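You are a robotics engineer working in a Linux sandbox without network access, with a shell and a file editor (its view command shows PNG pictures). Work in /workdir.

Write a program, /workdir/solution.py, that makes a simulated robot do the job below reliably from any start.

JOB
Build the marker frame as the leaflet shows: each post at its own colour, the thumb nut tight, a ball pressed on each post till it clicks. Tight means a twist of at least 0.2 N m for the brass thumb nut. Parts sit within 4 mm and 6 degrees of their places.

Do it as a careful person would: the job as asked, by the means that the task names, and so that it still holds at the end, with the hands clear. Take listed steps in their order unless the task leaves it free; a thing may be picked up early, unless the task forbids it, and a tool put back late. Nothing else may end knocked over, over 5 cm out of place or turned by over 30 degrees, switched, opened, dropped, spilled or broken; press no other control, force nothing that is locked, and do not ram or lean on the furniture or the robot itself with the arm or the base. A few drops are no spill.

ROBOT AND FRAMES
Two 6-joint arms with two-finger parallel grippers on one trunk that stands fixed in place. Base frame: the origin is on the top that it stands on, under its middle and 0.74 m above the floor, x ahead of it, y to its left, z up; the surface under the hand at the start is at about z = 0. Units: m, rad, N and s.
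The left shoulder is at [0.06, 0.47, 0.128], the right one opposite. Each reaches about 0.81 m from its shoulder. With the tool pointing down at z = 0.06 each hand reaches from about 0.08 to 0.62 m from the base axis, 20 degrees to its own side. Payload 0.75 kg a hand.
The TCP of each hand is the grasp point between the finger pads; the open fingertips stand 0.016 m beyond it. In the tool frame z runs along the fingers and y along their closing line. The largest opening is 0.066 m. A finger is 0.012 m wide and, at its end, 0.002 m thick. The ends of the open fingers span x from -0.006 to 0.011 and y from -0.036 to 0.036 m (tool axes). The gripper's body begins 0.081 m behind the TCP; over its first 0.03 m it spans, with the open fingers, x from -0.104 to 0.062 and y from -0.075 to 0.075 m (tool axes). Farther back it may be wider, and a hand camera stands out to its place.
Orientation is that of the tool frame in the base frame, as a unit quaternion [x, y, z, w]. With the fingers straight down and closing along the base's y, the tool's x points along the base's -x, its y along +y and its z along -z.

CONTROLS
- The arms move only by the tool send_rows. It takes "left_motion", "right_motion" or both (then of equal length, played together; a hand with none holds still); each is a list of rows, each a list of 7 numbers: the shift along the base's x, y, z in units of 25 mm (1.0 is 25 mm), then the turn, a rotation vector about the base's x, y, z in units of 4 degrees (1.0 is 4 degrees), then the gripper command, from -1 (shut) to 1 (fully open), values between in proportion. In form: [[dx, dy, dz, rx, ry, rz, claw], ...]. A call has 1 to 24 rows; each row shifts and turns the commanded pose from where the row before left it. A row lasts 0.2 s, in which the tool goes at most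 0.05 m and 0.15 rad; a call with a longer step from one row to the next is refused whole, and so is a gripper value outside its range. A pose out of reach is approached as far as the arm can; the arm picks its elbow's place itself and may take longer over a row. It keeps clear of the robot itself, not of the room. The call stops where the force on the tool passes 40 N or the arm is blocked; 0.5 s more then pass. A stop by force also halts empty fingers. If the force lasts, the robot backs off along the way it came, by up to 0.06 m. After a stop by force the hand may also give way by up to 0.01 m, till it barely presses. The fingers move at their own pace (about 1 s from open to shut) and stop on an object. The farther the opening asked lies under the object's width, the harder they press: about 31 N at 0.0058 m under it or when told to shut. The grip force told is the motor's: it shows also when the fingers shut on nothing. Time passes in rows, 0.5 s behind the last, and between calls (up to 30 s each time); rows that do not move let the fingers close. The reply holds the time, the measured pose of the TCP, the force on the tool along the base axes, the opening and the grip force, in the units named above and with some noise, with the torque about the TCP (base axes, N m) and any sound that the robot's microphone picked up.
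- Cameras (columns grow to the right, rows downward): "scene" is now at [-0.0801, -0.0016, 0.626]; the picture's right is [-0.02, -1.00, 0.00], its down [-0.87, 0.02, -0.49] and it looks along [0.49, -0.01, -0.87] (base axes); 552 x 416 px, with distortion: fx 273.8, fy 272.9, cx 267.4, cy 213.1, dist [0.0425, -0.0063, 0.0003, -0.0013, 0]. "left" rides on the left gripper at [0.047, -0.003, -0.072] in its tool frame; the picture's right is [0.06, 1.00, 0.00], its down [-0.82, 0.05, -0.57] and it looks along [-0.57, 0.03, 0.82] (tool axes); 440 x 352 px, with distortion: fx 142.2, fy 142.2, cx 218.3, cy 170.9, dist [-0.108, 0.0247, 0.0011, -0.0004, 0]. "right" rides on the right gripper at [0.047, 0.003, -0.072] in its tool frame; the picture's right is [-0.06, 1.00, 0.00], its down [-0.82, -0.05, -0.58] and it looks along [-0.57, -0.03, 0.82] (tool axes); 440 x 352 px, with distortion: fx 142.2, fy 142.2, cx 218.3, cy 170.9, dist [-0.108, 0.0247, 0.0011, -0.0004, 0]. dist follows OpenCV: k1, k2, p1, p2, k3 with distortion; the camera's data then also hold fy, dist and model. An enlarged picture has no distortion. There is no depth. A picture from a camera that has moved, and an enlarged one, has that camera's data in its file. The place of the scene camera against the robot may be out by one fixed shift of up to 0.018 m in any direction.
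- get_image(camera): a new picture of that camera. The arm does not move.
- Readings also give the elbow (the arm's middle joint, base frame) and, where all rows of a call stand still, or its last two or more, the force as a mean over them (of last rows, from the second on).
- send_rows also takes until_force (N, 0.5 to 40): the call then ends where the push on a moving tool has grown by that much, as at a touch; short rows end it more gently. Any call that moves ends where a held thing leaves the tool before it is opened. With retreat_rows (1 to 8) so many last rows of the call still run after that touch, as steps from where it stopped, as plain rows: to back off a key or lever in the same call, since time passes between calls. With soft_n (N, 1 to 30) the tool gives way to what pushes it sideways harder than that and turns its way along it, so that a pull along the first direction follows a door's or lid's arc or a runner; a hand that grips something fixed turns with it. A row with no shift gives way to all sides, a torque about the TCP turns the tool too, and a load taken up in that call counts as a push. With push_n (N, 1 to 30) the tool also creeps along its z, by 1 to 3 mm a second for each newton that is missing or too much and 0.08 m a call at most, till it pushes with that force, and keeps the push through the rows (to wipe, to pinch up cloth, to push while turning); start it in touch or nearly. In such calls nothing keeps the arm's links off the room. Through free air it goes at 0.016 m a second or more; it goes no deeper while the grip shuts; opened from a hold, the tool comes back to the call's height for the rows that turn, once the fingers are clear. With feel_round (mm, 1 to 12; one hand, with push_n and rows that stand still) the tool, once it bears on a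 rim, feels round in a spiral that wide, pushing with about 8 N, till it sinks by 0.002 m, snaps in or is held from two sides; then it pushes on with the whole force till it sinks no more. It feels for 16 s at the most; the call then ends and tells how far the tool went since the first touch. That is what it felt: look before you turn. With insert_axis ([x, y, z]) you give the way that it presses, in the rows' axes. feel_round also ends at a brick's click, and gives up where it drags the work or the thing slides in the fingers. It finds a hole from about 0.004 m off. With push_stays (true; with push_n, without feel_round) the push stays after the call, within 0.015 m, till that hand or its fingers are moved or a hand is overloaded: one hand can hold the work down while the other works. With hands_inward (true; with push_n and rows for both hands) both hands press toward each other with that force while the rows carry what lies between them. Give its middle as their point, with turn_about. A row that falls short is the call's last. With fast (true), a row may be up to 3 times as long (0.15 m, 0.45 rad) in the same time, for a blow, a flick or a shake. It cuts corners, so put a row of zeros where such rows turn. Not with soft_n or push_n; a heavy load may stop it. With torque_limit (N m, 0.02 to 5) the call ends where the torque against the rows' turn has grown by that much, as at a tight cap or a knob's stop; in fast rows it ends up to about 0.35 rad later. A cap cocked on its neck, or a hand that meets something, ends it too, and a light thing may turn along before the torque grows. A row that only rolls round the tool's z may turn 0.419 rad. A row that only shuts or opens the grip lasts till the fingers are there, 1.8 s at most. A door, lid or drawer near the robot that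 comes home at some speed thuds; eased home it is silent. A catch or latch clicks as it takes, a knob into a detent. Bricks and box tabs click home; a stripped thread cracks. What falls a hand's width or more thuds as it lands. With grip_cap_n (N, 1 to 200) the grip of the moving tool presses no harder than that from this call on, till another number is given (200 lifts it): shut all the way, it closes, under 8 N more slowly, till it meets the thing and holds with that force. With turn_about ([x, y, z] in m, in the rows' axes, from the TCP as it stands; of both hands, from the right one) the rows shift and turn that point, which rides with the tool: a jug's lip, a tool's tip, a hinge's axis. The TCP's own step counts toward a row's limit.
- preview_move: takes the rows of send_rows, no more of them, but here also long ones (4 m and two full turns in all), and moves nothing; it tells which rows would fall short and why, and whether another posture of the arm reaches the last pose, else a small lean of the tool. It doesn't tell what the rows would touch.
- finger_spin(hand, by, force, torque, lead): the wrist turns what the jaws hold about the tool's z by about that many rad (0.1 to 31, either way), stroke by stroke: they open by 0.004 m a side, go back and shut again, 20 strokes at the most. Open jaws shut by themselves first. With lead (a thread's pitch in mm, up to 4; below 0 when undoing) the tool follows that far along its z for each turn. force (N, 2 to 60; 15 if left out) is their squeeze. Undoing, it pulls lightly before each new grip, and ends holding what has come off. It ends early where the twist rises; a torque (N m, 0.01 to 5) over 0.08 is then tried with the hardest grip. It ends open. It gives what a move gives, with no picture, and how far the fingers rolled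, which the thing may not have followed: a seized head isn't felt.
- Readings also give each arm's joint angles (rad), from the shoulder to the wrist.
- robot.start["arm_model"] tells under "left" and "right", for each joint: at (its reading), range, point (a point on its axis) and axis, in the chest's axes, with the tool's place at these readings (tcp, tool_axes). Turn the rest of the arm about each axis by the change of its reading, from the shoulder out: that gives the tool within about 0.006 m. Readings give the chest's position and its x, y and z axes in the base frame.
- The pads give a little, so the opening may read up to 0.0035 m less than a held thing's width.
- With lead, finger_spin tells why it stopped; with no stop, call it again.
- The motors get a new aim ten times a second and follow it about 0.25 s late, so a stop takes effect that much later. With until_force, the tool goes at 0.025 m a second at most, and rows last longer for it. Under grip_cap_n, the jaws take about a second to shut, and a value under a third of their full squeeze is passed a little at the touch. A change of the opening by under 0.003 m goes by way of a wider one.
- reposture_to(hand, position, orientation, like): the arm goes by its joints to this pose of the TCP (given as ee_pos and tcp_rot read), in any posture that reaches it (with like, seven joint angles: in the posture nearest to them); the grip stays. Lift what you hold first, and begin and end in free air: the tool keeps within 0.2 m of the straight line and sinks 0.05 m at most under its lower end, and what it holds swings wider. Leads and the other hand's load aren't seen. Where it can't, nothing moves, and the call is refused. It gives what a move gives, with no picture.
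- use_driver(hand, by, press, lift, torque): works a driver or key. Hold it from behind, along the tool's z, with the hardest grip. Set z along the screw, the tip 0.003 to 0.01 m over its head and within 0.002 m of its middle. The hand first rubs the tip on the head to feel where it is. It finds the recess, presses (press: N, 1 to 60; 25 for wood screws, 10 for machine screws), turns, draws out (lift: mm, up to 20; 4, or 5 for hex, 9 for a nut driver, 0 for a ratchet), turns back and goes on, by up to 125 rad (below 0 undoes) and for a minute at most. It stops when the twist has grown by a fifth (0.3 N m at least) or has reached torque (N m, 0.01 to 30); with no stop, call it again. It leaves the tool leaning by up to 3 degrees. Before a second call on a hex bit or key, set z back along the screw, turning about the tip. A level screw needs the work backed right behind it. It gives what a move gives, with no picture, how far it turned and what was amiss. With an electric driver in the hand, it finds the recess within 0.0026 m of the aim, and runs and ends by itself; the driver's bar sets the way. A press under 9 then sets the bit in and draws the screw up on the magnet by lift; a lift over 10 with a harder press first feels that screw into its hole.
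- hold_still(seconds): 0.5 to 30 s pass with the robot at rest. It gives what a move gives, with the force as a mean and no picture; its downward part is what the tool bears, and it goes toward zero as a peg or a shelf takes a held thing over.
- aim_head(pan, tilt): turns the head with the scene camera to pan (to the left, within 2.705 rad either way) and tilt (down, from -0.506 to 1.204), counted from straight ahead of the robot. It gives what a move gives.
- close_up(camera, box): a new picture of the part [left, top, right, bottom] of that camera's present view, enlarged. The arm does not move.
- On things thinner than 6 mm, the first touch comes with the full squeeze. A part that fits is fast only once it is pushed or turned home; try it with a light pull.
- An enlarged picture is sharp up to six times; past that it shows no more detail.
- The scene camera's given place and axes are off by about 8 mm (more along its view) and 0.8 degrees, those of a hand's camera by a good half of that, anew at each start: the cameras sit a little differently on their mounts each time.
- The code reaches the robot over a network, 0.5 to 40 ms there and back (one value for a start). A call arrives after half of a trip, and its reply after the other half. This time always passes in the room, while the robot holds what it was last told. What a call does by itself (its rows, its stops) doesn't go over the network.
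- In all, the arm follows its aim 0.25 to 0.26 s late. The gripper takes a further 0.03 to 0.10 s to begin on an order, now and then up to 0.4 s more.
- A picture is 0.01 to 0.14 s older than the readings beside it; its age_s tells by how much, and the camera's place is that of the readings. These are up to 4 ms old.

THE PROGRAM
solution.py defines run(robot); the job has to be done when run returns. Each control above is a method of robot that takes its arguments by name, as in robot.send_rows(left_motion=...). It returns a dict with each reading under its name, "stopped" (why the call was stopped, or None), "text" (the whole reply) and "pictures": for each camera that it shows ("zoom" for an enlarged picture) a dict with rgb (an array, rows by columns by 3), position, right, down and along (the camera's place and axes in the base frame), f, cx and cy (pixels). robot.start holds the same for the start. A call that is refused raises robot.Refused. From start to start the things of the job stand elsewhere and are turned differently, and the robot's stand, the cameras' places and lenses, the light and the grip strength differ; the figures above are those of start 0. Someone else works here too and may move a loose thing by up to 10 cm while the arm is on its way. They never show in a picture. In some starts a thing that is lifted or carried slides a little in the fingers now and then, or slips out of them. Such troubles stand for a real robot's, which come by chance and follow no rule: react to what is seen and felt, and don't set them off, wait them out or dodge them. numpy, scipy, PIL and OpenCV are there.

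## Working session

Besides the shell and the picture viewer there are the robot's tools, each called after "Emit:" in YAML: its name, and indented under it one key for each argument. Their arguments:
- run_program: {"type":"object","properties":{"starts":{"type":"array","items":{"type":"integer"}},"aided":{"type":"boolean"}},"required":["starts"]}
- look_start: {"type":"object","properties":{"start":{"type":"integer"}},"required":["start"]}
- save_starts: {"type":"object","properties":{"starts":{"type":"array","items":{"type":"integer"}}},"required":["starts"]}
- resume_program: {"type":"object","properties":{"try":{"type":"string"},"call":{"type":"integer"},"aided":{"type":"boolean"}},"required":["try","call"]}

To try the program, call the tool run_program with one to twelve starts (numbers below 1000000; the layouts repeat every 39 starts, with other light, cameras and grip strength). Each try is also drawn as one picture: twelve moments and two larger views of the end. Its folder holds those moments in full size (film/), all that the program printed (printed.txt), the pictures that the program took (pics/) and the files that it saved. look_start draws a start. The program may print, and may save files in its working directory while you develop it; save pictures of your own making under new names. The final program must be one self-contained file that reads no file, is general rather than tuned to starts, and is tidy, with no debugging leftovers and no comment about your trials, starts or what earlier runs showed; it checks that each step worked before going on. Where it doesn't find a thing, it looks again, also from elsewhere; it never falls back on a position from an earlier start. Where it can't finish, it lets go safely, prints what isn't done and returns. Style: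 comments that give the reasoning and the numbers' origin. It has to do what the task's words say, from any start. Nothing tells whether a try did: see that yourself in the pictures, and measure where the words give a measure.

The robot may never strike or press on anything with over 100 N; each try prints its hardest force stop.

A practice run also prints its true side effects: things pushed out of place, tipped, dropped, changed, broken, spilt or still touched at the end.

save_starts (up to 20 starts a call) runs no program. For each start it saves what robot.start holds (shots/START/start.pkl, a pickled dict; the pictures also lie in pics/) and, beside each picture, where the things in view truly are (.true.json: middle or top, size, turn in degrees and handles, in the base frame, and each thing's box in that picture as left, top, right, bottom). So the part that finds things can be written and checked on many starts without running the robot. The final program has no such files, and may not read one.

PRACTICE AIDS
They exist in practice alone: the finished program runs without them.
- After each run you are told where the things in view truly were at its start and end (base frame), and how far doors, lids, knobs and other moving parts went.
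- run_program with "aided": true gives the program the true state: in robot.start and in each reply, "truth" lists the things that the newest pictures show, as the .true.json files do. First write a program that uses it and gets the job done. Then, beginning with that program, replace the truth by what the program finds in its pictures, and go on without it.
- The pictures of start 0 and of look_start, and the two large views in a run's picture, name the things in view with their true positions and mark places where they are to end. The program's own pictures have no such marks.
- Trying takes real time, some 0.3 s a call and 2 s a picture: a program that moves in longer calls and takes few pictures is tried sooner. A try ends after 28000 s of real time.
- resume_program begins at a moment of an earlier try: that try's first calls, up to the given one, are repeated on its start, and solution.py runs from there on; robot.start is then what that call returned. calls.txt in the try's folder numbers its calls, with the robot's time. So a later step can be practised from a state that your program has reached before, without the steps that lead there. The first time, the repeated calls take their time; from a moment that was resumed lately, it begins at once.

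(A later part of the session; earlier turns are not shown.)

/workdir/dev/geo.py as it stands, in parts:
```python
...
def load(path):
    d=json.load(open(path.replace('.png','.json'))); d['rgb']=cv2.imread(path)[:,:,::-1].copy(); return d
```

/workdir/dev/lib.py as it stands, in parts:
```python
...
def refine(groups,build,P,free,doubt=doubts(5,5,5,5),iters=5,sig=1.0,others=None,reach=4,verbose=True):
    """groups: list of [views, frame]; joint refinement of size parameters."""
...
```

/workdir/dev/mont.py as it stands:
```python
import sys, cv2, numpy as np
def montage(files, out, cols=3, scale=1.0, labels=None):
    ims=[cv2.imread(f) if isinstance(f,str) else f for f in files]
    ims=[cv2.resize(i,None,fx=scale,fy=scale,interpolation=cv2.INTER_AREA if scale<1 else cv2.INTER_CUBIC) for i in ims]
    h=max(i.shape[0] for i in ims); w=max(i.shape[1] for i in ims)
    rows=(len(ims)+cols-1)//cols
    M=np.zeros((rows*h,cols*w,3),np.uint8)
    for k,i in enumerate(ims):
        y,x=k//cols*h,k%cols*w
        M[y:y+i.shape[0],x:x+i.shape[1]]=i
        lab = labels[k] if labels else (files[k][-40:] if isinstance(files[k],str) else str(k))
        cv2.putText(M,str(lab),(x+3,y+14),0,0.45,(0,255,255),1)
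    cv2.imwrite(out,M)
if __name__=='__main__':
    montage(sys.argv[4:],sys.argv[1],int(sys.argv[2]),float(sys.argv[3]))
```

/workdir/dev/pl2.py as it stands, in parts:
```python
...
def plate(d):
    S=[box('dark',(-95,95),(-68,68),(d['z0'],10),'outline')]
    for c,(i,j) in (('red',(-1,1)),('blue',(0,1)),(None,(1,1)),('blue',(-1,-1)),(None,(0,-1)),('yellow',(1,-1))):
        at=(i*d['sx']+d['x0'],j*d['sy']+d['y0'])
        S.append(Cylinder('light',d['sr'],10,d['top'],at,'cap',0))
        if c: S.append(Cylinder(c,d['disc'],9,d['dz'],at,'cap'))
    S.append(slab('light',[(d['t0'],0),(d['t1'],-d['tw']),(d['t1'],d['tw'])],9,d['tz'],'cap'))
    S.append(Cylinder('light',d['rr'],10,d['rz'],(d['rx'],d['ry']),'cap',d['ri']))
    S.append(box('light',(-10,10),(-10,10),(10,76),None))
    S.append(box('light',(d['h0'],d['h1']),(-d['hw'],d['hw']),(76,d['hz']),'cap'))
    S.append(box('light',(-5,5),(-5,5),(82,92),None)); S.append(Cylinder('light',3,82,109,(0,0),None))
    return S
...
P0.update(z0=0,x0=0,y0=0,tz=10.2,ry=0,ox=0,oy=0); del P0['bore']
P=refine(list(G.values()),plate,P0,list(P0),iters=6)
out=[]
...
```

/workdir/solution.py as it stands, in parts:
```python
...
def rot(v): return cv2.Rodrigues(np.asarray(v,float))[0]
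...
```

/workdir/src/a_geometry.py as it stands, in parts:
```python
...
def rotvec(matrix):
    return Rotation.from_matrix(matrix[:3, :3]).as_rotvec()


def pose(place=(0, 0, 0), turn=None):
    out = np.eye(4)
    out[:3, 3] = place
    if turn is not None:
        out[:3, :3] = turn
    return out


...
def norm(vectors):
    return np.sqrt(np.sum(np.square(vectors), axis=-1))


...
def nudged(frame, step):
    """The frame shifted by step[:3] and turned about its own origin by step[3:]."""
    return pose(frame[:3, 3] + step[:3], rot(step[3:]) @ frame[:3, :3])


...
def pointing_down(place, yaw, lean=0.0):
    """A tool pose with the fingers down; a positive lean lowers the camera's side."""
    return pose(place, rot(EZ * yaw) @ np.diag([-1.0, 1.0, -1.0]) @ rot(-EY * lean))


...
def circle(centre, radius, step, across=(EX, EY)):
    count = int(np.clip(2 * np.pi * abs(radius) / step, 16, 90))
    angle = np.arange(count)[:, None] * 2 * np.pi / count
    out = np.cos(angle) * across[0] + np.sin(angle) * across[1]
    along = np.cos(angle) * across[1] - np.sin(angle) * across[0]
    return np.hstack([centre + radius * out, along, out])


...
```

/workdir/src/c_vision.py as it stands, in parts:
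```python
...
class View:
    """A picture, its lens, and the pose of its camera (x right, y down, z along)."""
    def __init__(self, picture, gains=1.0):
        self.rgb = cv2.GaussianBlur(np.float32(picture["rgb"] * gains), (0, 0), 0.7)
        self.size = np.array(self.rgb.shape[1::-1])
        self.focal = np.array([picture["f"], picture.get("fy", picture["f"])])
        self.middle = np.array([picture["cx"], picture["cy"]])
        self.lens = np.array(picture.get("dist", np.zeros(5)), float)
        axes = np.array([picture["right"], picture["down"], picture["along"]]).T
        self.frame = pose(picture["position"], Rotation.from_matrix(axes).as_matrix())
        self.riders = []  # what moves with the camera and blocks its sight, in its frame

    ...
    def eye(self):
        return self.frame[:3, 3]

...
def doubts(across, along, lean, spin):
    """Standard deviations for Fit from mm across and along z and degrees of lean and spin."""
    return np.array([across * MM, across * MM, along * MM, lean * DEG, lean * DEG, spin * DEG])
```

```bash
cd /workdir/dev; sed -i 's|self.middle = np.array(\[picture\["cx"\], picture\["cy"\]\])|self.middle = np.array([picture["cx"], picture["cy"]]) - 0.5  # told from the corner|' ../src/c_vision.py
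sed -i "s/(d\['z0'\],10),'outline'/(d['z0'],11),'outline'/; s/P=refine(list(G.values()),plate,P0,list(P0),iters=6)/P0.update(sx=75,top=29,sr=10.4,disc=17.5,rx=62,rr=15.5,ri=12.5,rz=16,h0=-22,hz=81,dz=11.3,tz=11.5,z0=1); P=refine(list(G.values()),plate,P0,list(P0)[:-2],iters=3)/" pl2.py; python3 pl2.py
cat > kin.py <<'E'
from lib import *
J6=[0,1,3,4,5,6]
class Kin:
    def __init__(s,m,chest):
        s.at=np.array(m['at'])[J6]; s.pt=np.array(m['point'])[J6]+chest; a=np.array(m['axis'])[J6]; s.ax=a/np.linalg.norm(a,axis=1)[:,None]
        s.p=np.array(m['tcp'])+chest; s.R=Rotation.from_matrix(np.array(m['tool_axes']).T).as_matrix()
    def fk(s,q):
        R=np.eye(3);t=np.zeros(3);A=[];P=[]
        for i in range(6):
            A.append(R@s.ax[i]);P.append(R@s.pt[i]+t)
            r=rot(s.ax[i]*(q[i]-s.at[i])); t=t+R@(s.pt[i]-r@s.pt[i]); R=R@r
        p=R@s.p+t; A=np.array(A)
        return pose(p,R@s.R),np.hstack([np.cross(A,p-np.array(P)),A]).T
    def ik(s,T,q):
        q=q.copy()
        for i in range(10):
            T0,J=s.fk(q); q+=np.linalg.solve(J,gap(T0,T))
        return q
E
cat > k1.py <<'E'
from kin import *
from scipy.optimize import least_squares
D=pickle.load(open('pl2.pkl','rb'))
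u=doubts(1,1,1,1)
for s in (2,14,19,24):
  for h in ('left','right'):
    d=[e for e in D if e[0]==s and e[1]==h]
    K=Kin(d[0][7]['arm_model'][h],np.array(d[0][7]['chest position']))
    qs=[];C=[];M=[];qc=[]
    for _,_,V,F,Ff,W,mv,_ in d:
        T=pose(mv[3][h+'_ee_pos'],Rotation.from_quat(mv[3][h+'_tcp_rot']).as_matrix()); qr=np.array(mv[3][h+'_joint angles'])[J6]
        q=K.ik(T,qr); qs.append(q); C.append(F@inv(Ff)@V); M.append(inv(T)@V); qc.append(mv[2][h])
        if s==2: print('  fk-read',gap(K.fk(qr)[0],T)/u,'mount',gap(M[0],M[-1])/u,'q-cmd',(q-mv[2][h])*1000)
    def res(x):
        Wd=pose([x[12],x[13],0],rot(EZ*x[14]))
        return np.concatenate([gap(K.fk(q+x[:6])[0]@nudged(M[0],x[6:12]),F@Wd@inv(F)@c)/doubts(.5,.5,.15,.15) for q,c in zip(qs,C)]+[x[:6]/.05,x[6:12]/doubts(5,5,.5,.5),x[12:]/[.0005,.0005,.005]])
    r=least_squares(res,np.zeros(15))
    print(s,h,'off',r.x[:6]/DEG,'mount',r.x[6:12]/u,'rms',np.sqrt(np.mean(r.fun[:48].reshape(-1,6)**2,0))*[.5,.5,.5,.15,.15,.15])
    if s==2:
        for q,c,k in zip(qs,C,qc): print('     ',(K.ik(c@inv(nudged(M[0],r.x[6:12])),q)-q)/DEG,(q-k)/DEG)
E
python3 k1.py
```

```text
rms 0.195 support 0.88 min 0.78 sx=75.05(0.01) sy=48.03(0.01) top=29.92(0.04) sr=10.37(0.01) disc=17.53(0.01) t0=-82.68(0.05) t1=-39.80(0.02) tw=20.35(0.03) rx=62.07(0.02) rr=15.52(0.01) ri=12.46(0.01) rz=16.62(0.05) h0=-21.75(0.03) h1=35.90(0.03) hw=11.93(0.01) hz=81.68(0.06) dz=12.32(0.05) z0=1.83(0.09) x0=0.02(0.01) y0=0.02(0.01) tz=12.60(0.05) ry=0.05(0.01)
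  fk-read [-0.13 -0.4   0.02 -0.05  0.03  0.01] mount [0. 0. 0. 0. 0. 0.] q-cmd [ 5.04 -9.82 19.66 -1.87 -6.3   2.89]
  fk-read [-0.07 -0.15 -0.66 -0.01 -0.01  0.08] mount [-0.3   0.74  0.   -0.08  0.2   0.05] q-cmd [ -8.8   23.09 -10.35  14.01  11.51  -2.04]
  fk-read [ 0.33  0.18 -0.08  0.02  0.02  0.08] mount [ 0.62  0.75 -0.27  0.01  0.21 -0.06] q-cmd [ -2.05  18.83 -29.39  14.97  42.23  -2.42]
  fk-read [-0.13 -0.3  -0.16 -0.01  0.03  0.07] mount [ 0.18  0.16 -0.21 -0.08  0.11  0.02] q-cmd [ -6.32   7.74 -15.72  18.07  14.66  -9.82]
  fk-read [-0.26 -0.27 -0.11  0.06  0.06  0.02] mount [ 0.09  0.41 -0.04 -0.11  0.04  0.05] q-cmd [ -6.58  23.54 -20.44  16.47  17.22  -5.76]
  fk-read [ 0.02 -0.56 -0.3  -0.02 -0.02  0.03] mount [ 0.07  0.63 -0.06 -0.04  0.11  0.03] q-cmd [ -2.3   29.3  -17.71  19.06  17.64  -5.58]
  fk-read [ 0.25 -0.07 -0.16 -0.01  0.06 -0.06] mount [-0.08  0.14 -0.04 -0.11  0.1  -0.06] q-cmd [ -8.99   6.72 -13.42  22.    18.32  -6.76]
  fk-read [-0.58 -0.43 -0.84  0.09  0.   -0.13] mount [ 0.    0.43 -0.18  0.01  0.09 -0.03] q-cmd [ -2.38   8.93 -14.66  12.83  18.74  -6.29]
2 left off [ 0.57 -0.15 -0.15 -0.38 -1.09  0.4 ] mount [ 3.06 -1.37 -0.62  0.23  0.3  -0.  ] rms [0.14 0.32 0.11 0.08 0.06 0.05]
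      [ 0.56 -0.42  0.27 -0.4  -1.41  0.59] [ 0.29 -0.56  1.13 -0.11 -0.36  0.17]
      [ 0.62 -0.06 -0.31 -0.43 -1.05  0.62] [-0.5   1.32 -0.59  0.8   0.66 -0.12]
      [ 0.51 -0.22 -0.03 -0.32 -1.19  0.61] [-0.12  1.08 -1.68  0.86  2.42 -0.14]
      [ 0.57 -0.15 -0.15 -0.37 -1.01  0.55] [-0.36  0.44 -0.9   1.04  0.84 -0.56]
      [ 0.58 -0.32  0.22 -0.43 -1.27  0.55] [-0.38  1.35 -1.17  0.94  0.99 -0.33]
      [ 0.55 -0.14 -0.15 -0.36 -1.    0.51] [-0.13  1.68 -1.01  1.09  1.01 -0.32]
      [ 0.61  0.08 -0.54 -0.49 -0.79  0.57] [-0.51  0.38 -0.77  1.26  1.05 -0.39]
      [ 0.54 -0.09 -0.27 -0.35 -0.92  0.55] [-0.14  0.51 -0.84  0.74  1.07 -0.36]
  fk-read [ 0.16 -0.55  0.08 -0.05 -0.01 -0.  ] mount [0. 0. 0. 0. 0. 0.] q-cmd [  4.37 -22.17  40.91  -4.27 -13.85   2.89]
  fk-read [ 0.41 -0.05  0.51  0.02 -0.07 -0.04] mount [-0.16 -0.25  0.18  0.1  -0.05  0.03] q-cmd [-2.6  24.92  0.74 14.89  3.17  4.49]
  fk-read [-0.34 -0.24  0.02 -0.02  0.04 -0.03] mount [-0.39 -0.59  0.25  0.21  0.09 -0.03] q-cmd [ -34.77 -100.34  238.92   20.43 -121.01  595.58]
  fk-read [ 0.31 -0.2  -0.34 -0.04  0.    0.01] mount [-0.46 -0.01  0.18  0.04 -0.01  0.07] q-cmd [ -27.41 -266.27  627.52   15.42 -334.25  595.5 ]
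  fk-read [ 0.12 -0.23 -0.38 -0.08  0.07 -0.06] mount [-0.34 -0.33  0.28  0.08 -0.04  0.01] q-cmd [ -31.42 -266.83  617.91   12.58 -332.4   598.69]
  fk-read [-0.05  0.22 -0.44  0.03 -0.03  0.03] mount [-0.1  -0.04  0.16  0.09  0.05  0.  ] q-cmd [ -27.01 -270.08  622.68   10.76 -332.68  597.89]
  fk-read [-0.55  0.03  0.07  0.01  0.08  0.1 ] mount [-0.21 -0.03  0.31  0.09 -0.04  0.04] q-cmd [ -26.78 -291.36  673.99   18.4  -358.49  604.23]
  fk-read [ 0.42 -0.33 -0.58  0.01 -0.08 -0.17] mount [-0.4  -0.04  0.2  -0.    0.08 -0.06] q-cmd [ -26.88 -294.35  687.98    7.55 -360.73  605.5 ]
2 right off [ 1.16  0.24 -0.11 -2.67 -1.22  0.9 ] mount [-12.24  -1.35   9.59   0.04   0.36   0.03] rms [0.14 0.14 0.15 0.03 0.04 0.05]
      [ 1.15  0.1   0.11 -2.63 -1.3   0.96] [ 0.25 -1.27  2.34 -0.24 -0.79  0.17]
      [ 1.17  0.2  -0.01 -2.69 -1.34  0.85] [-0.15  1.43  0.04  0.85  0.18  0.26]
      [ 1.19 -0.48  1.34 -2.7  -1.92  0.96] [-1.99 -5.75 13.69  1.17 -6.93 34.12]
      [ 1.17  0.09  0.15 -2.65 -1.37  0.94] [ -1.57 -15.26  35.95   0.88 -19.15  34.12]
      [ 1.18  0.07  0.22 -2.73 -1.39  0.88] [ -1.8  -15.29  35.4    0.72 -19.05  34.3 ]
      [ 1.16  0.08  0.18 -2.65 -1.31  0.88] [ -1.55 -15.47  35.68   0.62 -19.06  34.26]
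      [ 1.16  0.07  0.25 -2.69 -1.43  0.89] [ -1.53 -16.69  38.62   1.05 -20.54  34.62]
      [ 1.12  0.2  -0.03 -2.58 -1.26  0.78] [ -1.54 -16.86  39.42   0.43 -20.67  34.69]
14 left off [-1.17 -0.36 -0.1   1.81  1.15  3.47] mount [ 6.37 -2.62  2.65 -0.09  0.17 -0.09] rms [0.17 0.25 0.41 0.11 0.07 0.09]
14 right off [-0.72 -0.88  0.    3.51 -0.17 -1.98] mount [ 0.58 -6.1   7.93 -0.1  -0.19 -0.01] rms [0.51 0.32 0.51 0.05 0.15 0.11]
19 left off [ 0.07 -0.76  2.31  1.2  -2.58  1.63] mount [ 2.02  2.06 -2.1   0.47  0.09 -0.07] rms [0.25 0.2  0.21 0.05 0.04 0.07]
19 right off [ 0.26 -0.39  0.92  1.03 -2.13 -0.06] mount [ 2.99 -1.27 -2.75 -0.11 -0.34  0.01] rms [0.17 0.05 0.27 0.04 0.06 0.05]
24 left off [-3.14  0.15 -0.08  3.13  2.2  -0.8 ] mount [ 2.88 -5.83 -4.34 -0.13 -0.1   0.07] rms [0.26 0.48 0.09 0.06 0.08 0.05]
24 right off [ 0.29 -3.56  6.97  2.47 -6.82  2.24] mount [-4.51 -2.81  0.89  0.32  0.46  0.09] rms [0.32 0.52 0.37 0.07 0.12 0.08]
```

```bash
cd /workdir/dev; cat > k2.py <<'E'
from kin import *
u=doubts(1,1,1,1)
Ms={'left':[],'right':[]}
for s in (2,14,19,24):
    S,log=pickle.load(open(f'/workdir/runs/005_start{s}/log.pkl','rb'))
    base=set(log[0][3])
    prev=None
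    for e in log:
        if e[0]=='move':
            mv=e; r=e[3]
            ex={k:v for k,v in r.items() if k not in base}
            if ex: print(s,ex)
            if s==2 and prev and np.any(prev[2]['right']!=e[2]['right']): print(r['time'],e[2]['right'],np.array(r['right_joint angles'])[J6],r['right_ee_pos'])
            prev=e
        elif e[2]!='scene':
            h=e[2];T=pose(mv[3][h+'_ee_pos'],Rotation.from_quat(mv[3][h+'_tcp_rot']).as_matrix()); Ms[h].append(inv(T)@View(e[3]).frame)
for h in Ms:
    g=np.array([gap(Ms[h][0],m) for m in Ms[h]]); M=nudged(Ms[h][0],np.median(g,0)); print(h,M[:3,3]*1000,rotvec(M).round(4).tolist(),g.std(0)/u); print(M[:3,:3].T.round(4).tolist())
E
python3 k2.py
```

```text
44.7 [1.2  0.8  0.4  0.   1.94 1.2 ] [ 1.21  0.78  0.43 -0.    1.93  1.21] [0.2505, 0.0294, 0.2023]
48.1 [ 1.2   0.71  0.61  0.    1.82 -0.02] [ 1.2   0.74  0.61  0.02  1.82 -0.02] [0.2518, 0.0268, 0.1775]
2 {'right hand out of reach, approached as far as the arm can': 'row 8 (row 8: the arm is stretched; short by 0.004 m and 0.087 rad)'}
50.2 [ 1.25  0.96  0.05 -0.    2.13 -1.19] [ 1.22  0.86  0.27  0.02  2.02 -0.59] [0.2404, 0.0342, 0.2039]
53.6 [ 1.16  1.05 -0.1  -0.04  2.13  0.09] [ 1.14  0.79  0.53 -0.02  1.79  0.69] [0.2956, 0.0286, 0.1752]
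54.5 [ 1.17  1.05 -0.09 -0.04  2.13  0.1 ] [ 1.14  0.78  0.53 -0.02  1.8   0.7 ] [0.2955, 0.0283, 0.1763]
55.5 [ 1.16  1.05 -0.1  -0.04  2.13  0.13] [ 1.13  0.78  0.52 -0.02  1.8   0.73] [0.2997, 0.0264, 0.1771]
56.4 [ 1.15  1.05 -0.12 -0.05  2.14  0.12] [ 1.13  0.76  0.55 -0.03  1.78  0.73] [0.3006, 0.0238, 0.1826]
57.4 [ 1.14  1.05 -0.13 -0.03  2.12  0.11] [ 1.12  0.76  0.55 -0.02  1.77  0.72] [0.3062, 0.0235, 0.1834]
60.9 [ 1.01  1.52 -1.19  0.    2.82  0.49] [ 0.98  0.18  1.58 -0.    1.4   1.07] [0.2848, -0.1334, 0.1578]
62.3 [ 1.01  1.76 -1.37  0.    2.75  0.49] [ 0.98  0.22  1.76 -0.    1.15  1.07] [0.2839, -0.1366, 0.0875]
63.6 [ 1.01  1.52 -1.19  0.    2.82  0.49] [ 0.98  0.17  1.6  -0.    1.38  1.07] [0.2831, -0.137, 0.1523]
66.3 [ 0.81  1.5  -1.87 -0.    3.51  0.29] [ 0.75 -0.49  2.25  0.    1.38  0.84] [0.2102, -0.3298, 0.1645]
67.9 [ 0.81  1.85 -2.1  -0.    3.4   0.29] [ 0.74 -0.39  2.48  0.    1.03  0.83] [0.2102, -0.331, 0.0779]
69.4 [ 0.81  1.5  -1.87 -0.    3.51  0.29] [ 0.75 -0.5   2.27  0.    1.37  0.84] [0.2088, -0.3307, 0.1609]
73.2 [-0.5   1.2  -1.3   0.    3.24 -0.06] [-0.48 -0.24  1.68  0.01  1.7   0.57] [0.3136, -0.6001, 0.273]
14 {'right hand out of reach, approached as far as the arm can': 'row 8 (row 8: the arm is stretched; short by 0.003 m and 0.052 rad)'}
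left [ 47.07  -2.94 -70.71] [-0.4905, -0.461, 1.4597] [0.29 0.35 0.21 0.06 0.06 0.05]
[[0.0599, 0.9982, -0.0006], [-0.8168, 0.0486, -0.5749], [-0.5738, 0.0349, 0.8182]]
right [ 47.26   2.99 -72.08] [-0.4695, -0.4981, 1.5743] [0.26 0.32 0.19 0.06 0.06 0.06]
[[-0.0597, 0.9982, -0.0002], [-0.8164, -0.0489, -0.5754], [-0.5744, -0.0342, 0.8179]]
```

```bash
cd /workdir
cat > dev/mk.sh <<'E'
#!/bin/bash
# usage: mk.sh [tail file]  -> concatenates src into solution.py
cd /workdir
cat src/[a-y]*.py > solution.py
cat ${1:-src/z_main.py} >> solution.py
python3 -c "import ast;ast.parse(open('/workdir/solution.py').read())"
E
chmod +x dev/mk.sh
(sed -n '2,$p' dev/kin.py; cat <<'E'
import pickle
def run(robot):
    log=[]; S=robot.start
    rng=np.random.default_rng(1)
    K={h:Kin(S['arm_model'][h],np.array(S['chest position'])) for h in ('left','right')}
    Q={h:K[h].at.copy() for h in K}; G={h:1 for h in K}
    def path(tg,tag=''):
        rows={}
        for h,qs in tg.items():
            P=[K[h].fk(q)[0] for q in [Q[h],*qs]]
            rows[h+'_motion']=[[*(gap(a,b)/doubts(25,25,4,4)),G[h]] for a,b in zip(P,P[1:])]
            Q[h]=qs[-1].copy()
        for i in range(0,len(qs),24): r=robot.send_rows(**{k:v[i:i+24] for k,v in rows.items()})
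        if r['stopped']: print(r['stopped'])
        log.append(('move',tag,{h:Q[h].copy() for h in K},r)); return r
    def go(tg,tag=''):
        o={h:K[h].ik(T,Q[h]) if T.ndim>1 else T for h,T in tg.items()}
        n=int(max(np.ceil(norm(o[h]-Q[h])/.07) for h in o))
        return path({h:list(np.linspace(Q[h],o[h],n+1)[1:]) for h in o},tag)
    def pic(h,box=None,tag=''):
        r=robot.get_image(camera=h) if box is None else robot.close_up(camera=h,box=[int(b) for b in box])
        p=list(r['pictures'].values())[0]
        log.append(('pic',tag,h,p)); return p
    def sik(h,T):
        q=Q[h].copy(); T0=K[h].fk(q)[0]; g=gap(T0,T)
        for t in np.linspace(.1,1,10): q=K[h].ik(nudged(T0,g*t),q)
        return q
    go({'left':sik('left',pointing_down([.28,.03,.18],-1)),'right':sik('right',pointing_down([.25,-.28,.14],1))})
    for d in [.002]*16+[-.003]*20+[-.001]*12:
        path({h:[Q[h]+d*np.array([.6,1,1,1,1,.6])] for h in K},'stair')
    base={h:Q[h].copy() for h in K}
    A=np.array([.010,.035,.035,.025,.03,.012])
    for N,rep,amp in ((10,1,1),(10,1,1.6),(6,2,1),(20,1,1.3)):
        for k in range(6):
            tg={}
            for h in K:
                q=base[h]+rng.normal(size=6)*.01
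                tg[h]=[q+A*amp*(-1)**i*(1-i/N) for i in range(N+1) for _ in range(rep)]
            path(tg,f'dither{N},{rep},{amp}')
    # right camera looks at the left hand
    go({'left':sik('left',pointing_down([.22,.08,.22],0))})
    go({'right':sik('right',pointing_down([.20,-.08,.29],np.pi/2,65*DEG))})
    for yaw,g in ((0,1),(-45,1),(-90,1),(-90,-.25),(-135,-.25),(-180,-.25),(-180,-1),(-90,-1)):
        G['left']=g
        go({'left':sik('left',pointing_down([.22,.08,.22],(yaw+g)*DEG))}); path({'left':[Q['left']]*4})
        pic('right',[110,20,330,196],'hand'); pic('scene',[130,60,330,260],'hand'); pic('left',[150,110,290,222],'fingers');  pic('left',None,'fingers')
    pickle.dump((S,log),open('log.pkl','wb'))
E
) > /tmp/t.py; dev/mk.sh /tmp/t.py
```

```text
(no output)
```

Emit:
run_program:
  starts: [0]
  aided: true

```text
start 0: the program crashed; ended at 39 s after 50 calls; force stops 0; side effects: none; picture: runs/006_start0/film.png
truly, at the start (base frame, m): marker plate middle [0.311, 0.036, 0.055], turned -5.0 degrees; bubble level middle [0.412, 0.227, 0.009], turned 167.0 degrees; cross bar middle [0.394, -0.27, 0.015], turned 84.0 degrees; medium blue post middle [0.188, 0.253, 0.04], turned -74.0 degrees; short yellow post middle [0.175, 0.296, 0.03], turned -74.0 degrees; long red post middle [0.287, 0.234, 0.05], turned -74.0 degrees; medium blue post middle [0.274, 0.277, 0.04], turned -74.0 degrees; short yellow post middle [0.2, 0.209, 0.03], turned -74.0 degrees; long red post middle [0.262, 0.321, 0.05], turned -74.0 degrees; brass thumb nut middle [0.242, -0.372, 0.007], turned -90.0 degrees; marker ball middle [0.102, -0.083, 0.015], turned 171.0 degrees; marker ball middle [0.133, -0.221, 0.015], turned -135.0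 degrees; marker ball middle [0.223, -0.296, 0.025], turned -156.0 degrees; marker ball middle [0.198, -0.071, 0.015], turned -87.0 degrees; marker ball middle [0.272, -0.226, 0.025], turned -113.0 degrees; marker ball middle [0.28, -0.309, 0.025], turned 69.0 degrees
truly, at the end (base frame, m): marker plate middle [0.311, 0.036, 0.055], turned -5.0 degrees; bubble level middle [0.412, 0.227, 0.009], turned 167.0 degrees; cross bar middle [0.394, -0.27, 0.015], turned 84.0 degrees; medium blue post middle [0.188, 0.253, 0.04], turned -74.0 degrees; short yellow post middle [0.175, 0.296, 0.03], turned -74.0 degrees; long red post middle [0.287, 0.234, 0.05], turned -74.0 degrees; medium blue post middle [0.274, 0.277, 0.04], turned -74.0 degrees; short yellow post middle [0.2, 0.209, 0.03], turned -74.0 degrees; long red post middle [0.262, 0.321, 0.05], turned -74.0 degrees; brass thumb nut middle [0.242, -0.372, 0.007], turned -90.0 degrees; marker ball middle [0.102, -0.083, 0.015], turned 171.0 degrees; marker ball middle [0.133, -0.221, 0.015], turned -135.0 degrees; marker ball middle [0.223, -0.296, 0.025], turned -156.0 degrees; marker ball middle [0.198, -0.071, 0.015], turned -87.0 degrees; marker ball middle [0.272, -0.226, 0.025], turned -113.0 degrees; marker ball middle [0.28, -0.309, 0.025], turned 69.0 degrees
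Traceback (most recent call last):
  File "solution.py", line 515, in run
    path(tg,f'dither{N},{rep},{amp}')
    ~~~~^^^^^^^^^^^^^^^^^^^^^^^^^^^^^
  File "solution.py", line 489, in path
    for i in range(0,len(qs),24): r=robot.send_rows(**{k:v[i:i+24] for k,v in rows.items()})
                                    ~~~~~~~~~~~~~~~^^^^^^^^^^^^^^^^^^^^^^^^^^^^^^^^^^^^^^^^^
Refused: row 2 steps farther than a row can; nothing moved
```

```bash
cd /workdir/dev; cat > k3.py <<'E'
from kin import *
S,log=pickle.load(open(sorted(glob.glob('/workdir/runs/*/log.pkl'))[-1],'rb'))
K={h:Kin(S['arm_model'][h],np.array(S['chest position'])) for h in ('left','right')}
def rd(h,r):
    q=np.array(r[h+'_joint angles'])[J6]; T,J=K[h].fk(q)
    g=gap(T,pose(r[h+'_ee_pos'],Rotation.from_quat(r[h+'_tcp_rot']).as_matrix())); w=1/np.array([1e-4]*3+[1e-3]*3)
    q=q+np.linalg.lstsq(np.vstack([J*w[:,None],np.eye(6)/6e-4]),np.r_[g*w,np.zeros(6)])[0]
    return q,J.T@np.r_[r[h+'_ft_force'],r[h+'_wrist_torque']]
im=np.full((600,1500,3),255,np.uint8)
for a,h in enumerate(K):
    st=[e for e in log if e[1]=='stair']
    c=np.array([e[2][h] for e in st]); q=np.array([rd(h,e[3])[0] for e in st]); tau=np.array([rd(h,e[3])[1] for e in st])
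    for j in range(6):
        for y,col in ((c[:,j]-c[0,j],(0,0,0)),(q[:,j]-c[0,j],(0,0,255))):
            for i in range(len(y)): cv2.circle(im,(j*250+5+i*5,int(a*300+150-y[i]*2800)),2,col,-1)
        p=np.polyfit(q[:,j]-c[:,j],tau[:,j],1); print(h,j,'kp',p,'res',np.std(np.polyval(p,q[:,j]-c[:,j])-tau[:,j]))
    for tag in sorted({e[1] for e in log if e[1].startswith('dith')}):
        d=np.array([rd(h,e[3])[0]-e[2][h] for e in log if e[1]==tag])*1000; x=np.array([e[3][h+'_ee_pos']-K[h].fk(e[2][h])[0][:3,3] for e in log if e[1]==tag])*1000
        print(h,tag,d.mean(0),d.std(0),x.mean(0),x.std(0))
cv2.imwrite('../view/b.png',im)
montage([e[3]['rgb'][:,:,::-1] for e in log if e[1]=='hand' and e[2]=='right'],'../view/a.png',4,1.1)
E
python3 k3.py
```

```text
Traceback (most recent call last):
  File "/workdir/dev/k3.py", line 14, in <module>
    for y,col in ((c[:,j]-c[0,j],(0,0,0)),(q[:,j]-c[0,j],(0,0,255))):
                   ~^^^^^
IndexError: too many indices for array: array is 1-dimensional, but 2 were indexed
```

View /workdir/view/b.png

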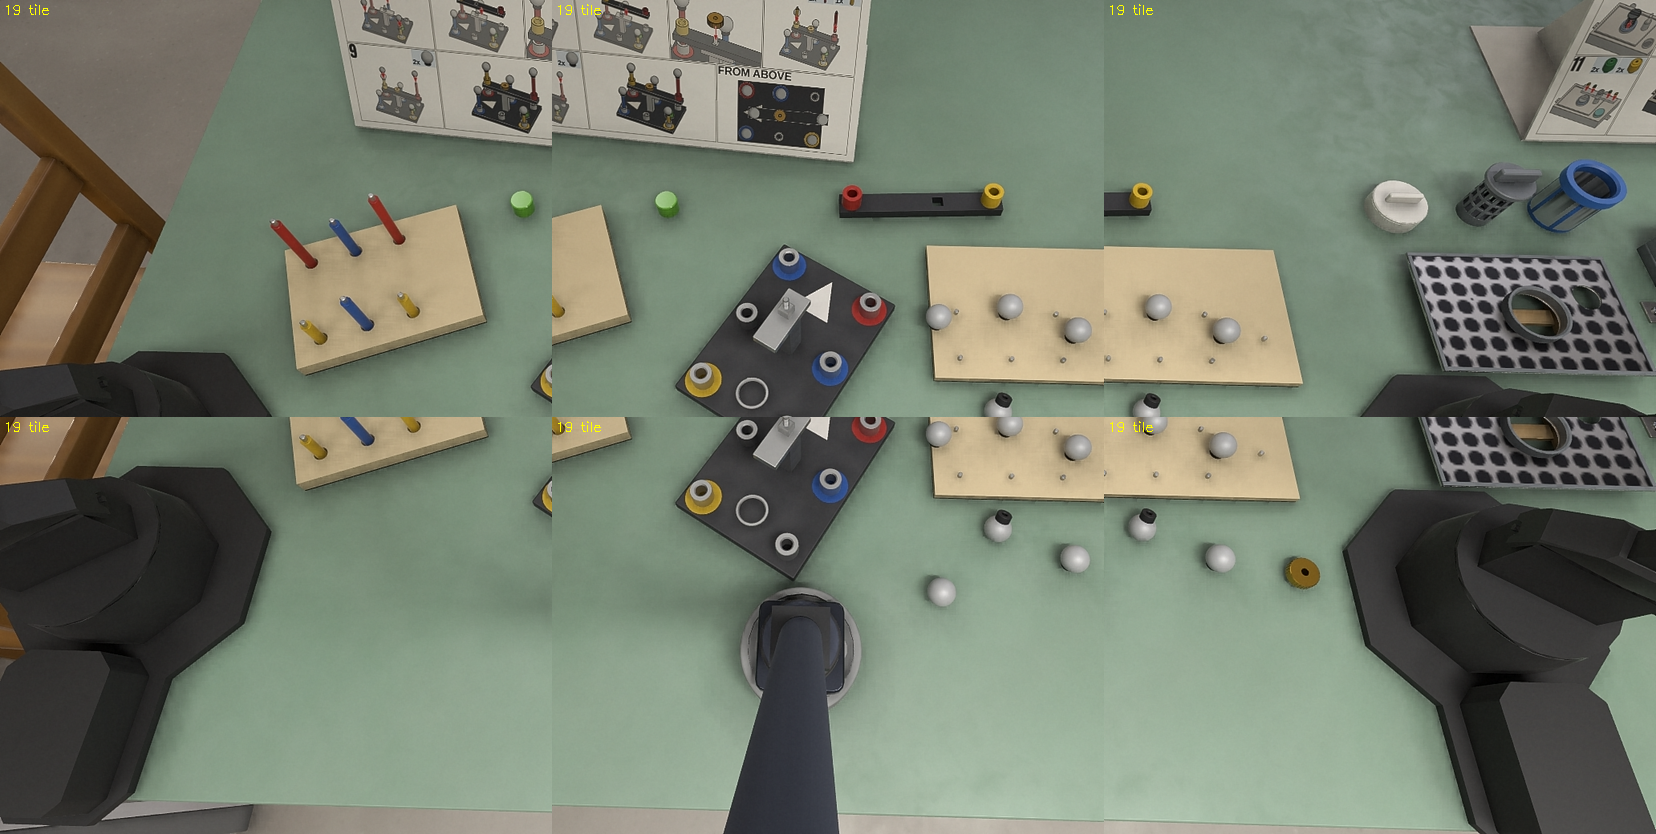

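View /workdir/view/a.png

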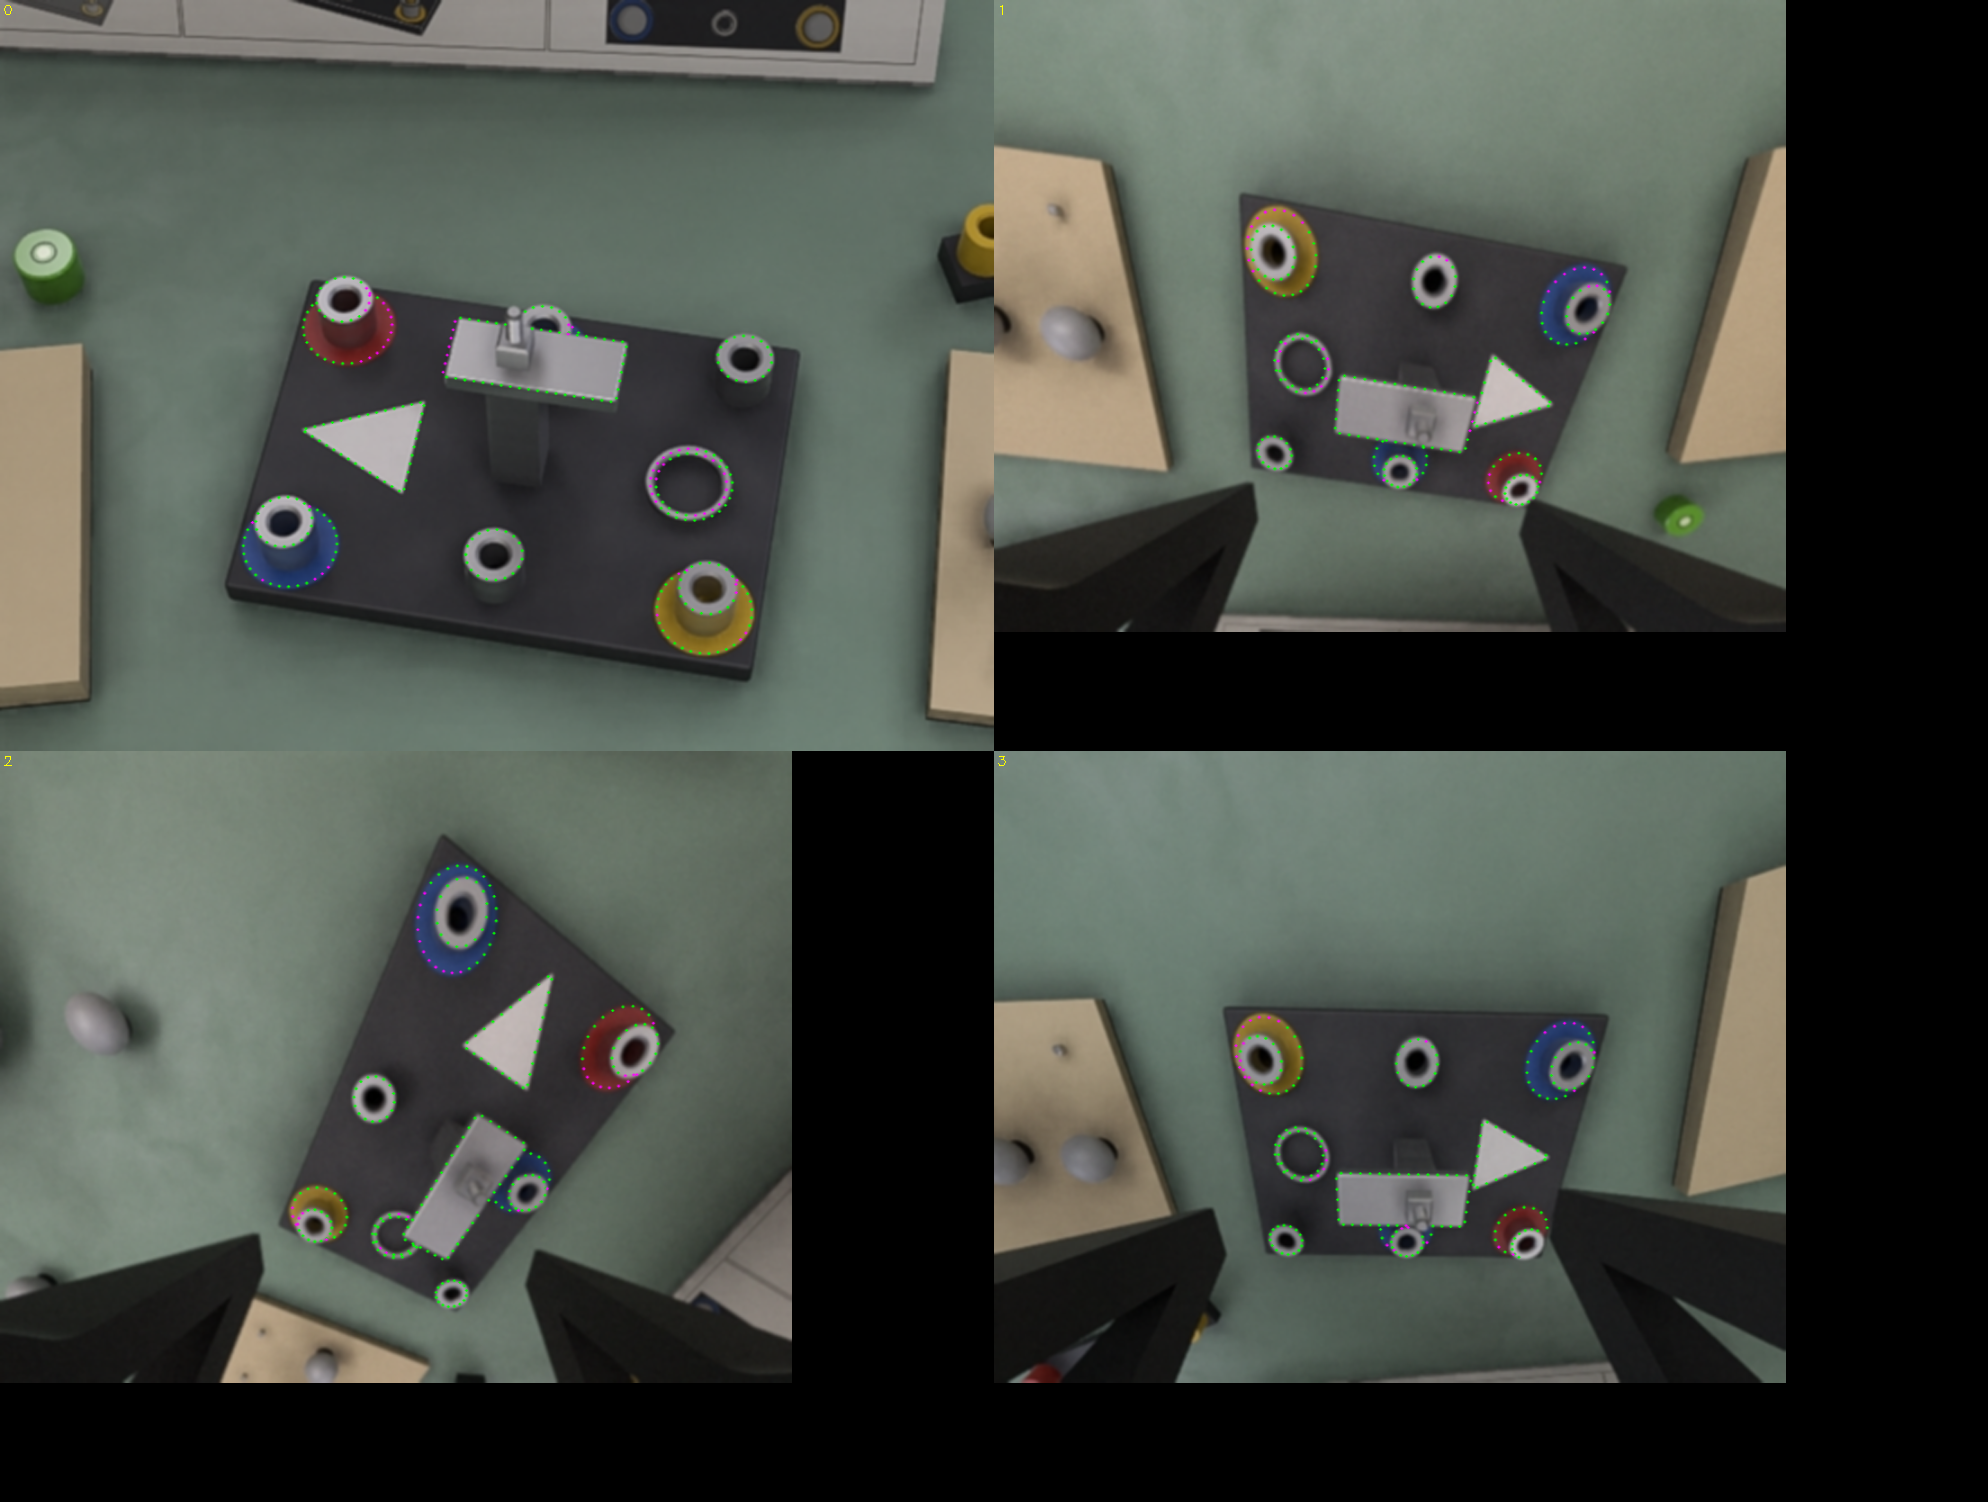

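```bash
cd /workdir; rm view/*; sed -i 's/A=np.array(\[.010,.035,.035,.025,.03,.012\])/A=np.array([.010,.028,-.032,.022,.025,.012])/' /tmp/t.py; dev/mk.sh /tmp/t.py
```

```text
(no output)
```

Emit:
run_program:
  starts: [0]
  aided: true

```text
start 0: the program ran to its end; ended at 160 s after 123 calls; force stops 0; side effects: none; picture: runs/007_start0/film.png
truly, at the start (base frame, m): marker plate middle [0.311, 0.036, 0.055], turned -5.0 degrees; bubble level middle [0.412, 0.227, 0.009], turned 167.0 degrees; cross bar middle [0.394, -0.27, 0.015], turned 84.0 degrees; medium blue post middle [0.188, 0.253, 0.04], turned -74.0 degrees; short yellow post middle [0.175, 0.296, 0.03], turned -74.0 degrees; long red post middle [0.287, 0.234, 0.05], turned -74.0 degrees; medium blue post middle [0.274, 0.277, 0.04], turned -74.0 degrees; short yellow post middle [0.2, 0.209, 0.03], turned -74.0 degrees; long red post middle [0.262, 0.321, 0.05], turned -74.0 degrees; brass thumb nut middle [0.242, -0.372, 0.007], turned -90.0 degrees; marker ball middle [0.102, -0.083, 0.015], turned 171.0 degrees; marker ball middle [0.133, -0.221, 0.015], turned -135.0 degrees; marker ball middle [0.223, -0.296, 0.025], turned -156.0 degrees; marker ball middle [0.198, -0.071, 0.015], turned -87.0 degrees; marker ball middle [0.272, -0.226, 0.025], turned -113.0 degrees; marker ball middle [0.28, -0.309, 0.025], turned 69.0 degrees
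truly, at the end (base frame, m): marker plate middle [0.311, 0.036, 0.055], turned -5.0 degrees; bubble level middle [0.412, 0.227, 0.009], turned 167.0 degrees; cross bar middle [0.394, -0.27, 0.015], turned 84.0 degrees; medium blue post middle [0.188, 0.253, 0.04], turned -74.0 degrees; short yellow post middle [0.175, 0.296, 0.03], turned -74.0 degrees; long red post middle [0.287, 0.234, 0.05], turned -74.0 degrees; medium blue post middle [0.274, 0.277, 0.04], turned -74.0 degrees; short yellow post middle [0.2, 0.209, 0.03], turned -74.0 degrees; long red post middle [0.262, 0.321, 0.05], turned -74.0 degrees; brass thumb nut middle [0.242, -0.372, 0.007], turned -90.0 degrees; marker ball middle [0.102, -0.083, 0.015], turned 171.0 degrees; marker ball middle [0.133, -0.221, 0.015], turned -135.0 degrees; marker ball middle [0.223, -0.296, 0.025], turned -156.0 degrees; marker ball middle [0.198, -0.071, 0.015], turned -87.0 degrees; marker ball middle [0.272, -0.226, 0.025], turned -113.0 degrees; marker ball middle [0.28, -0.309, 0.025], turned 69.0 degrees
```

```bash
cd /workdir/dev; python3 k3.py
```

```text
left 0 kp [21.44  0.19] res 0.18440168699042014
left 1 kp [44.01  0.03] res 0.7096424526124979
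left 2 kp [-52.84  -0.35] res 1.4398455630304319
left 3 kp [16.9  -0.26] res 0.1075828397959097
left 4 kp [57.68 -1.23] res 0.9589273958096294
left 5 kp [-0.24  0.01] res 0.02288102280757998
left dither10,1,1 [-8.44 11.69 -5.33 19.11 14.72 -9.57] [0.36 4.41 3.77 1.   2.6  1.57] [-0.14  1.12 -4.63] [0.24 0.31 3.15]
left dither10,1,1.6 [-8.5  10.69 -5.98 18.81 12.45 -9.66] [1.58 2.82 3.29 2.08 1.49 2.72] [ 0.23  0.72 -3.85] [0.8  0.56 1.44]
left dither20,1,1.3 [-7.73  8.4  -8.34 18.81 15.64 -8.81] [0.97 0.74 3.94 1.6  2.69 1.72] [-0.38  0.97 -2.01] [0.38 0.44 1.51]
left dither6,2,1 [ -8.5   13.11 -10.74  20.02  15.61  -8.5 ] [1.33 2.56 4.09 3.32 3.38 2.7 ] [ 0.12  0.36 -3.62] [0.78 0.38 0.9 ]
right 0 kp [-0.49  0.02] res 0.1649796317107271
right 1 kp [84.47  0.55] res 0.22331467226350968
right 2 kp [156.13  -0.16] res 0.5916311162665547
right 3 kp [0.06 0.02] res 0.12074487209640229
right 4 kp [22.95 -0.44] res 0.31498846254054086
right 5 kp [0.61 0.01] res 0.02639721262654793
right dither10,1,1 [-13.13  -2.3    0.83  15.38   7.91 -18.64] [1.11 1.54 1.3  1.63 1.76 3.24] [-0.8  -2.01  0.15] [0.41 0.37 0.38]
right dither10,1,1.6 [-13.17  -2.3    1.78  16.39   8.13 -20.97] [1.9  2.   2.06 2.21 2.11 2.88] [-1.17 -2.08 -0.15] [0.41 0.46 0.17]
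right dither20,1,1.3 [-16.4   -2.76   2.42  18.89   8.02 -25.64] [2.13 1.45 1.58 2.02 0.73 3.98] [-0.92 -2.57 -0.25] [0.56 0.42 0.22]
right dither6,2,1 [-15.37  -2.84   1.6   17.18   6.   -20.05] [1.38 2.58 3.64 0.89 1.88 3.14] [-0.53 -2.13  0.09] [0.7  0.51 0.68]
```

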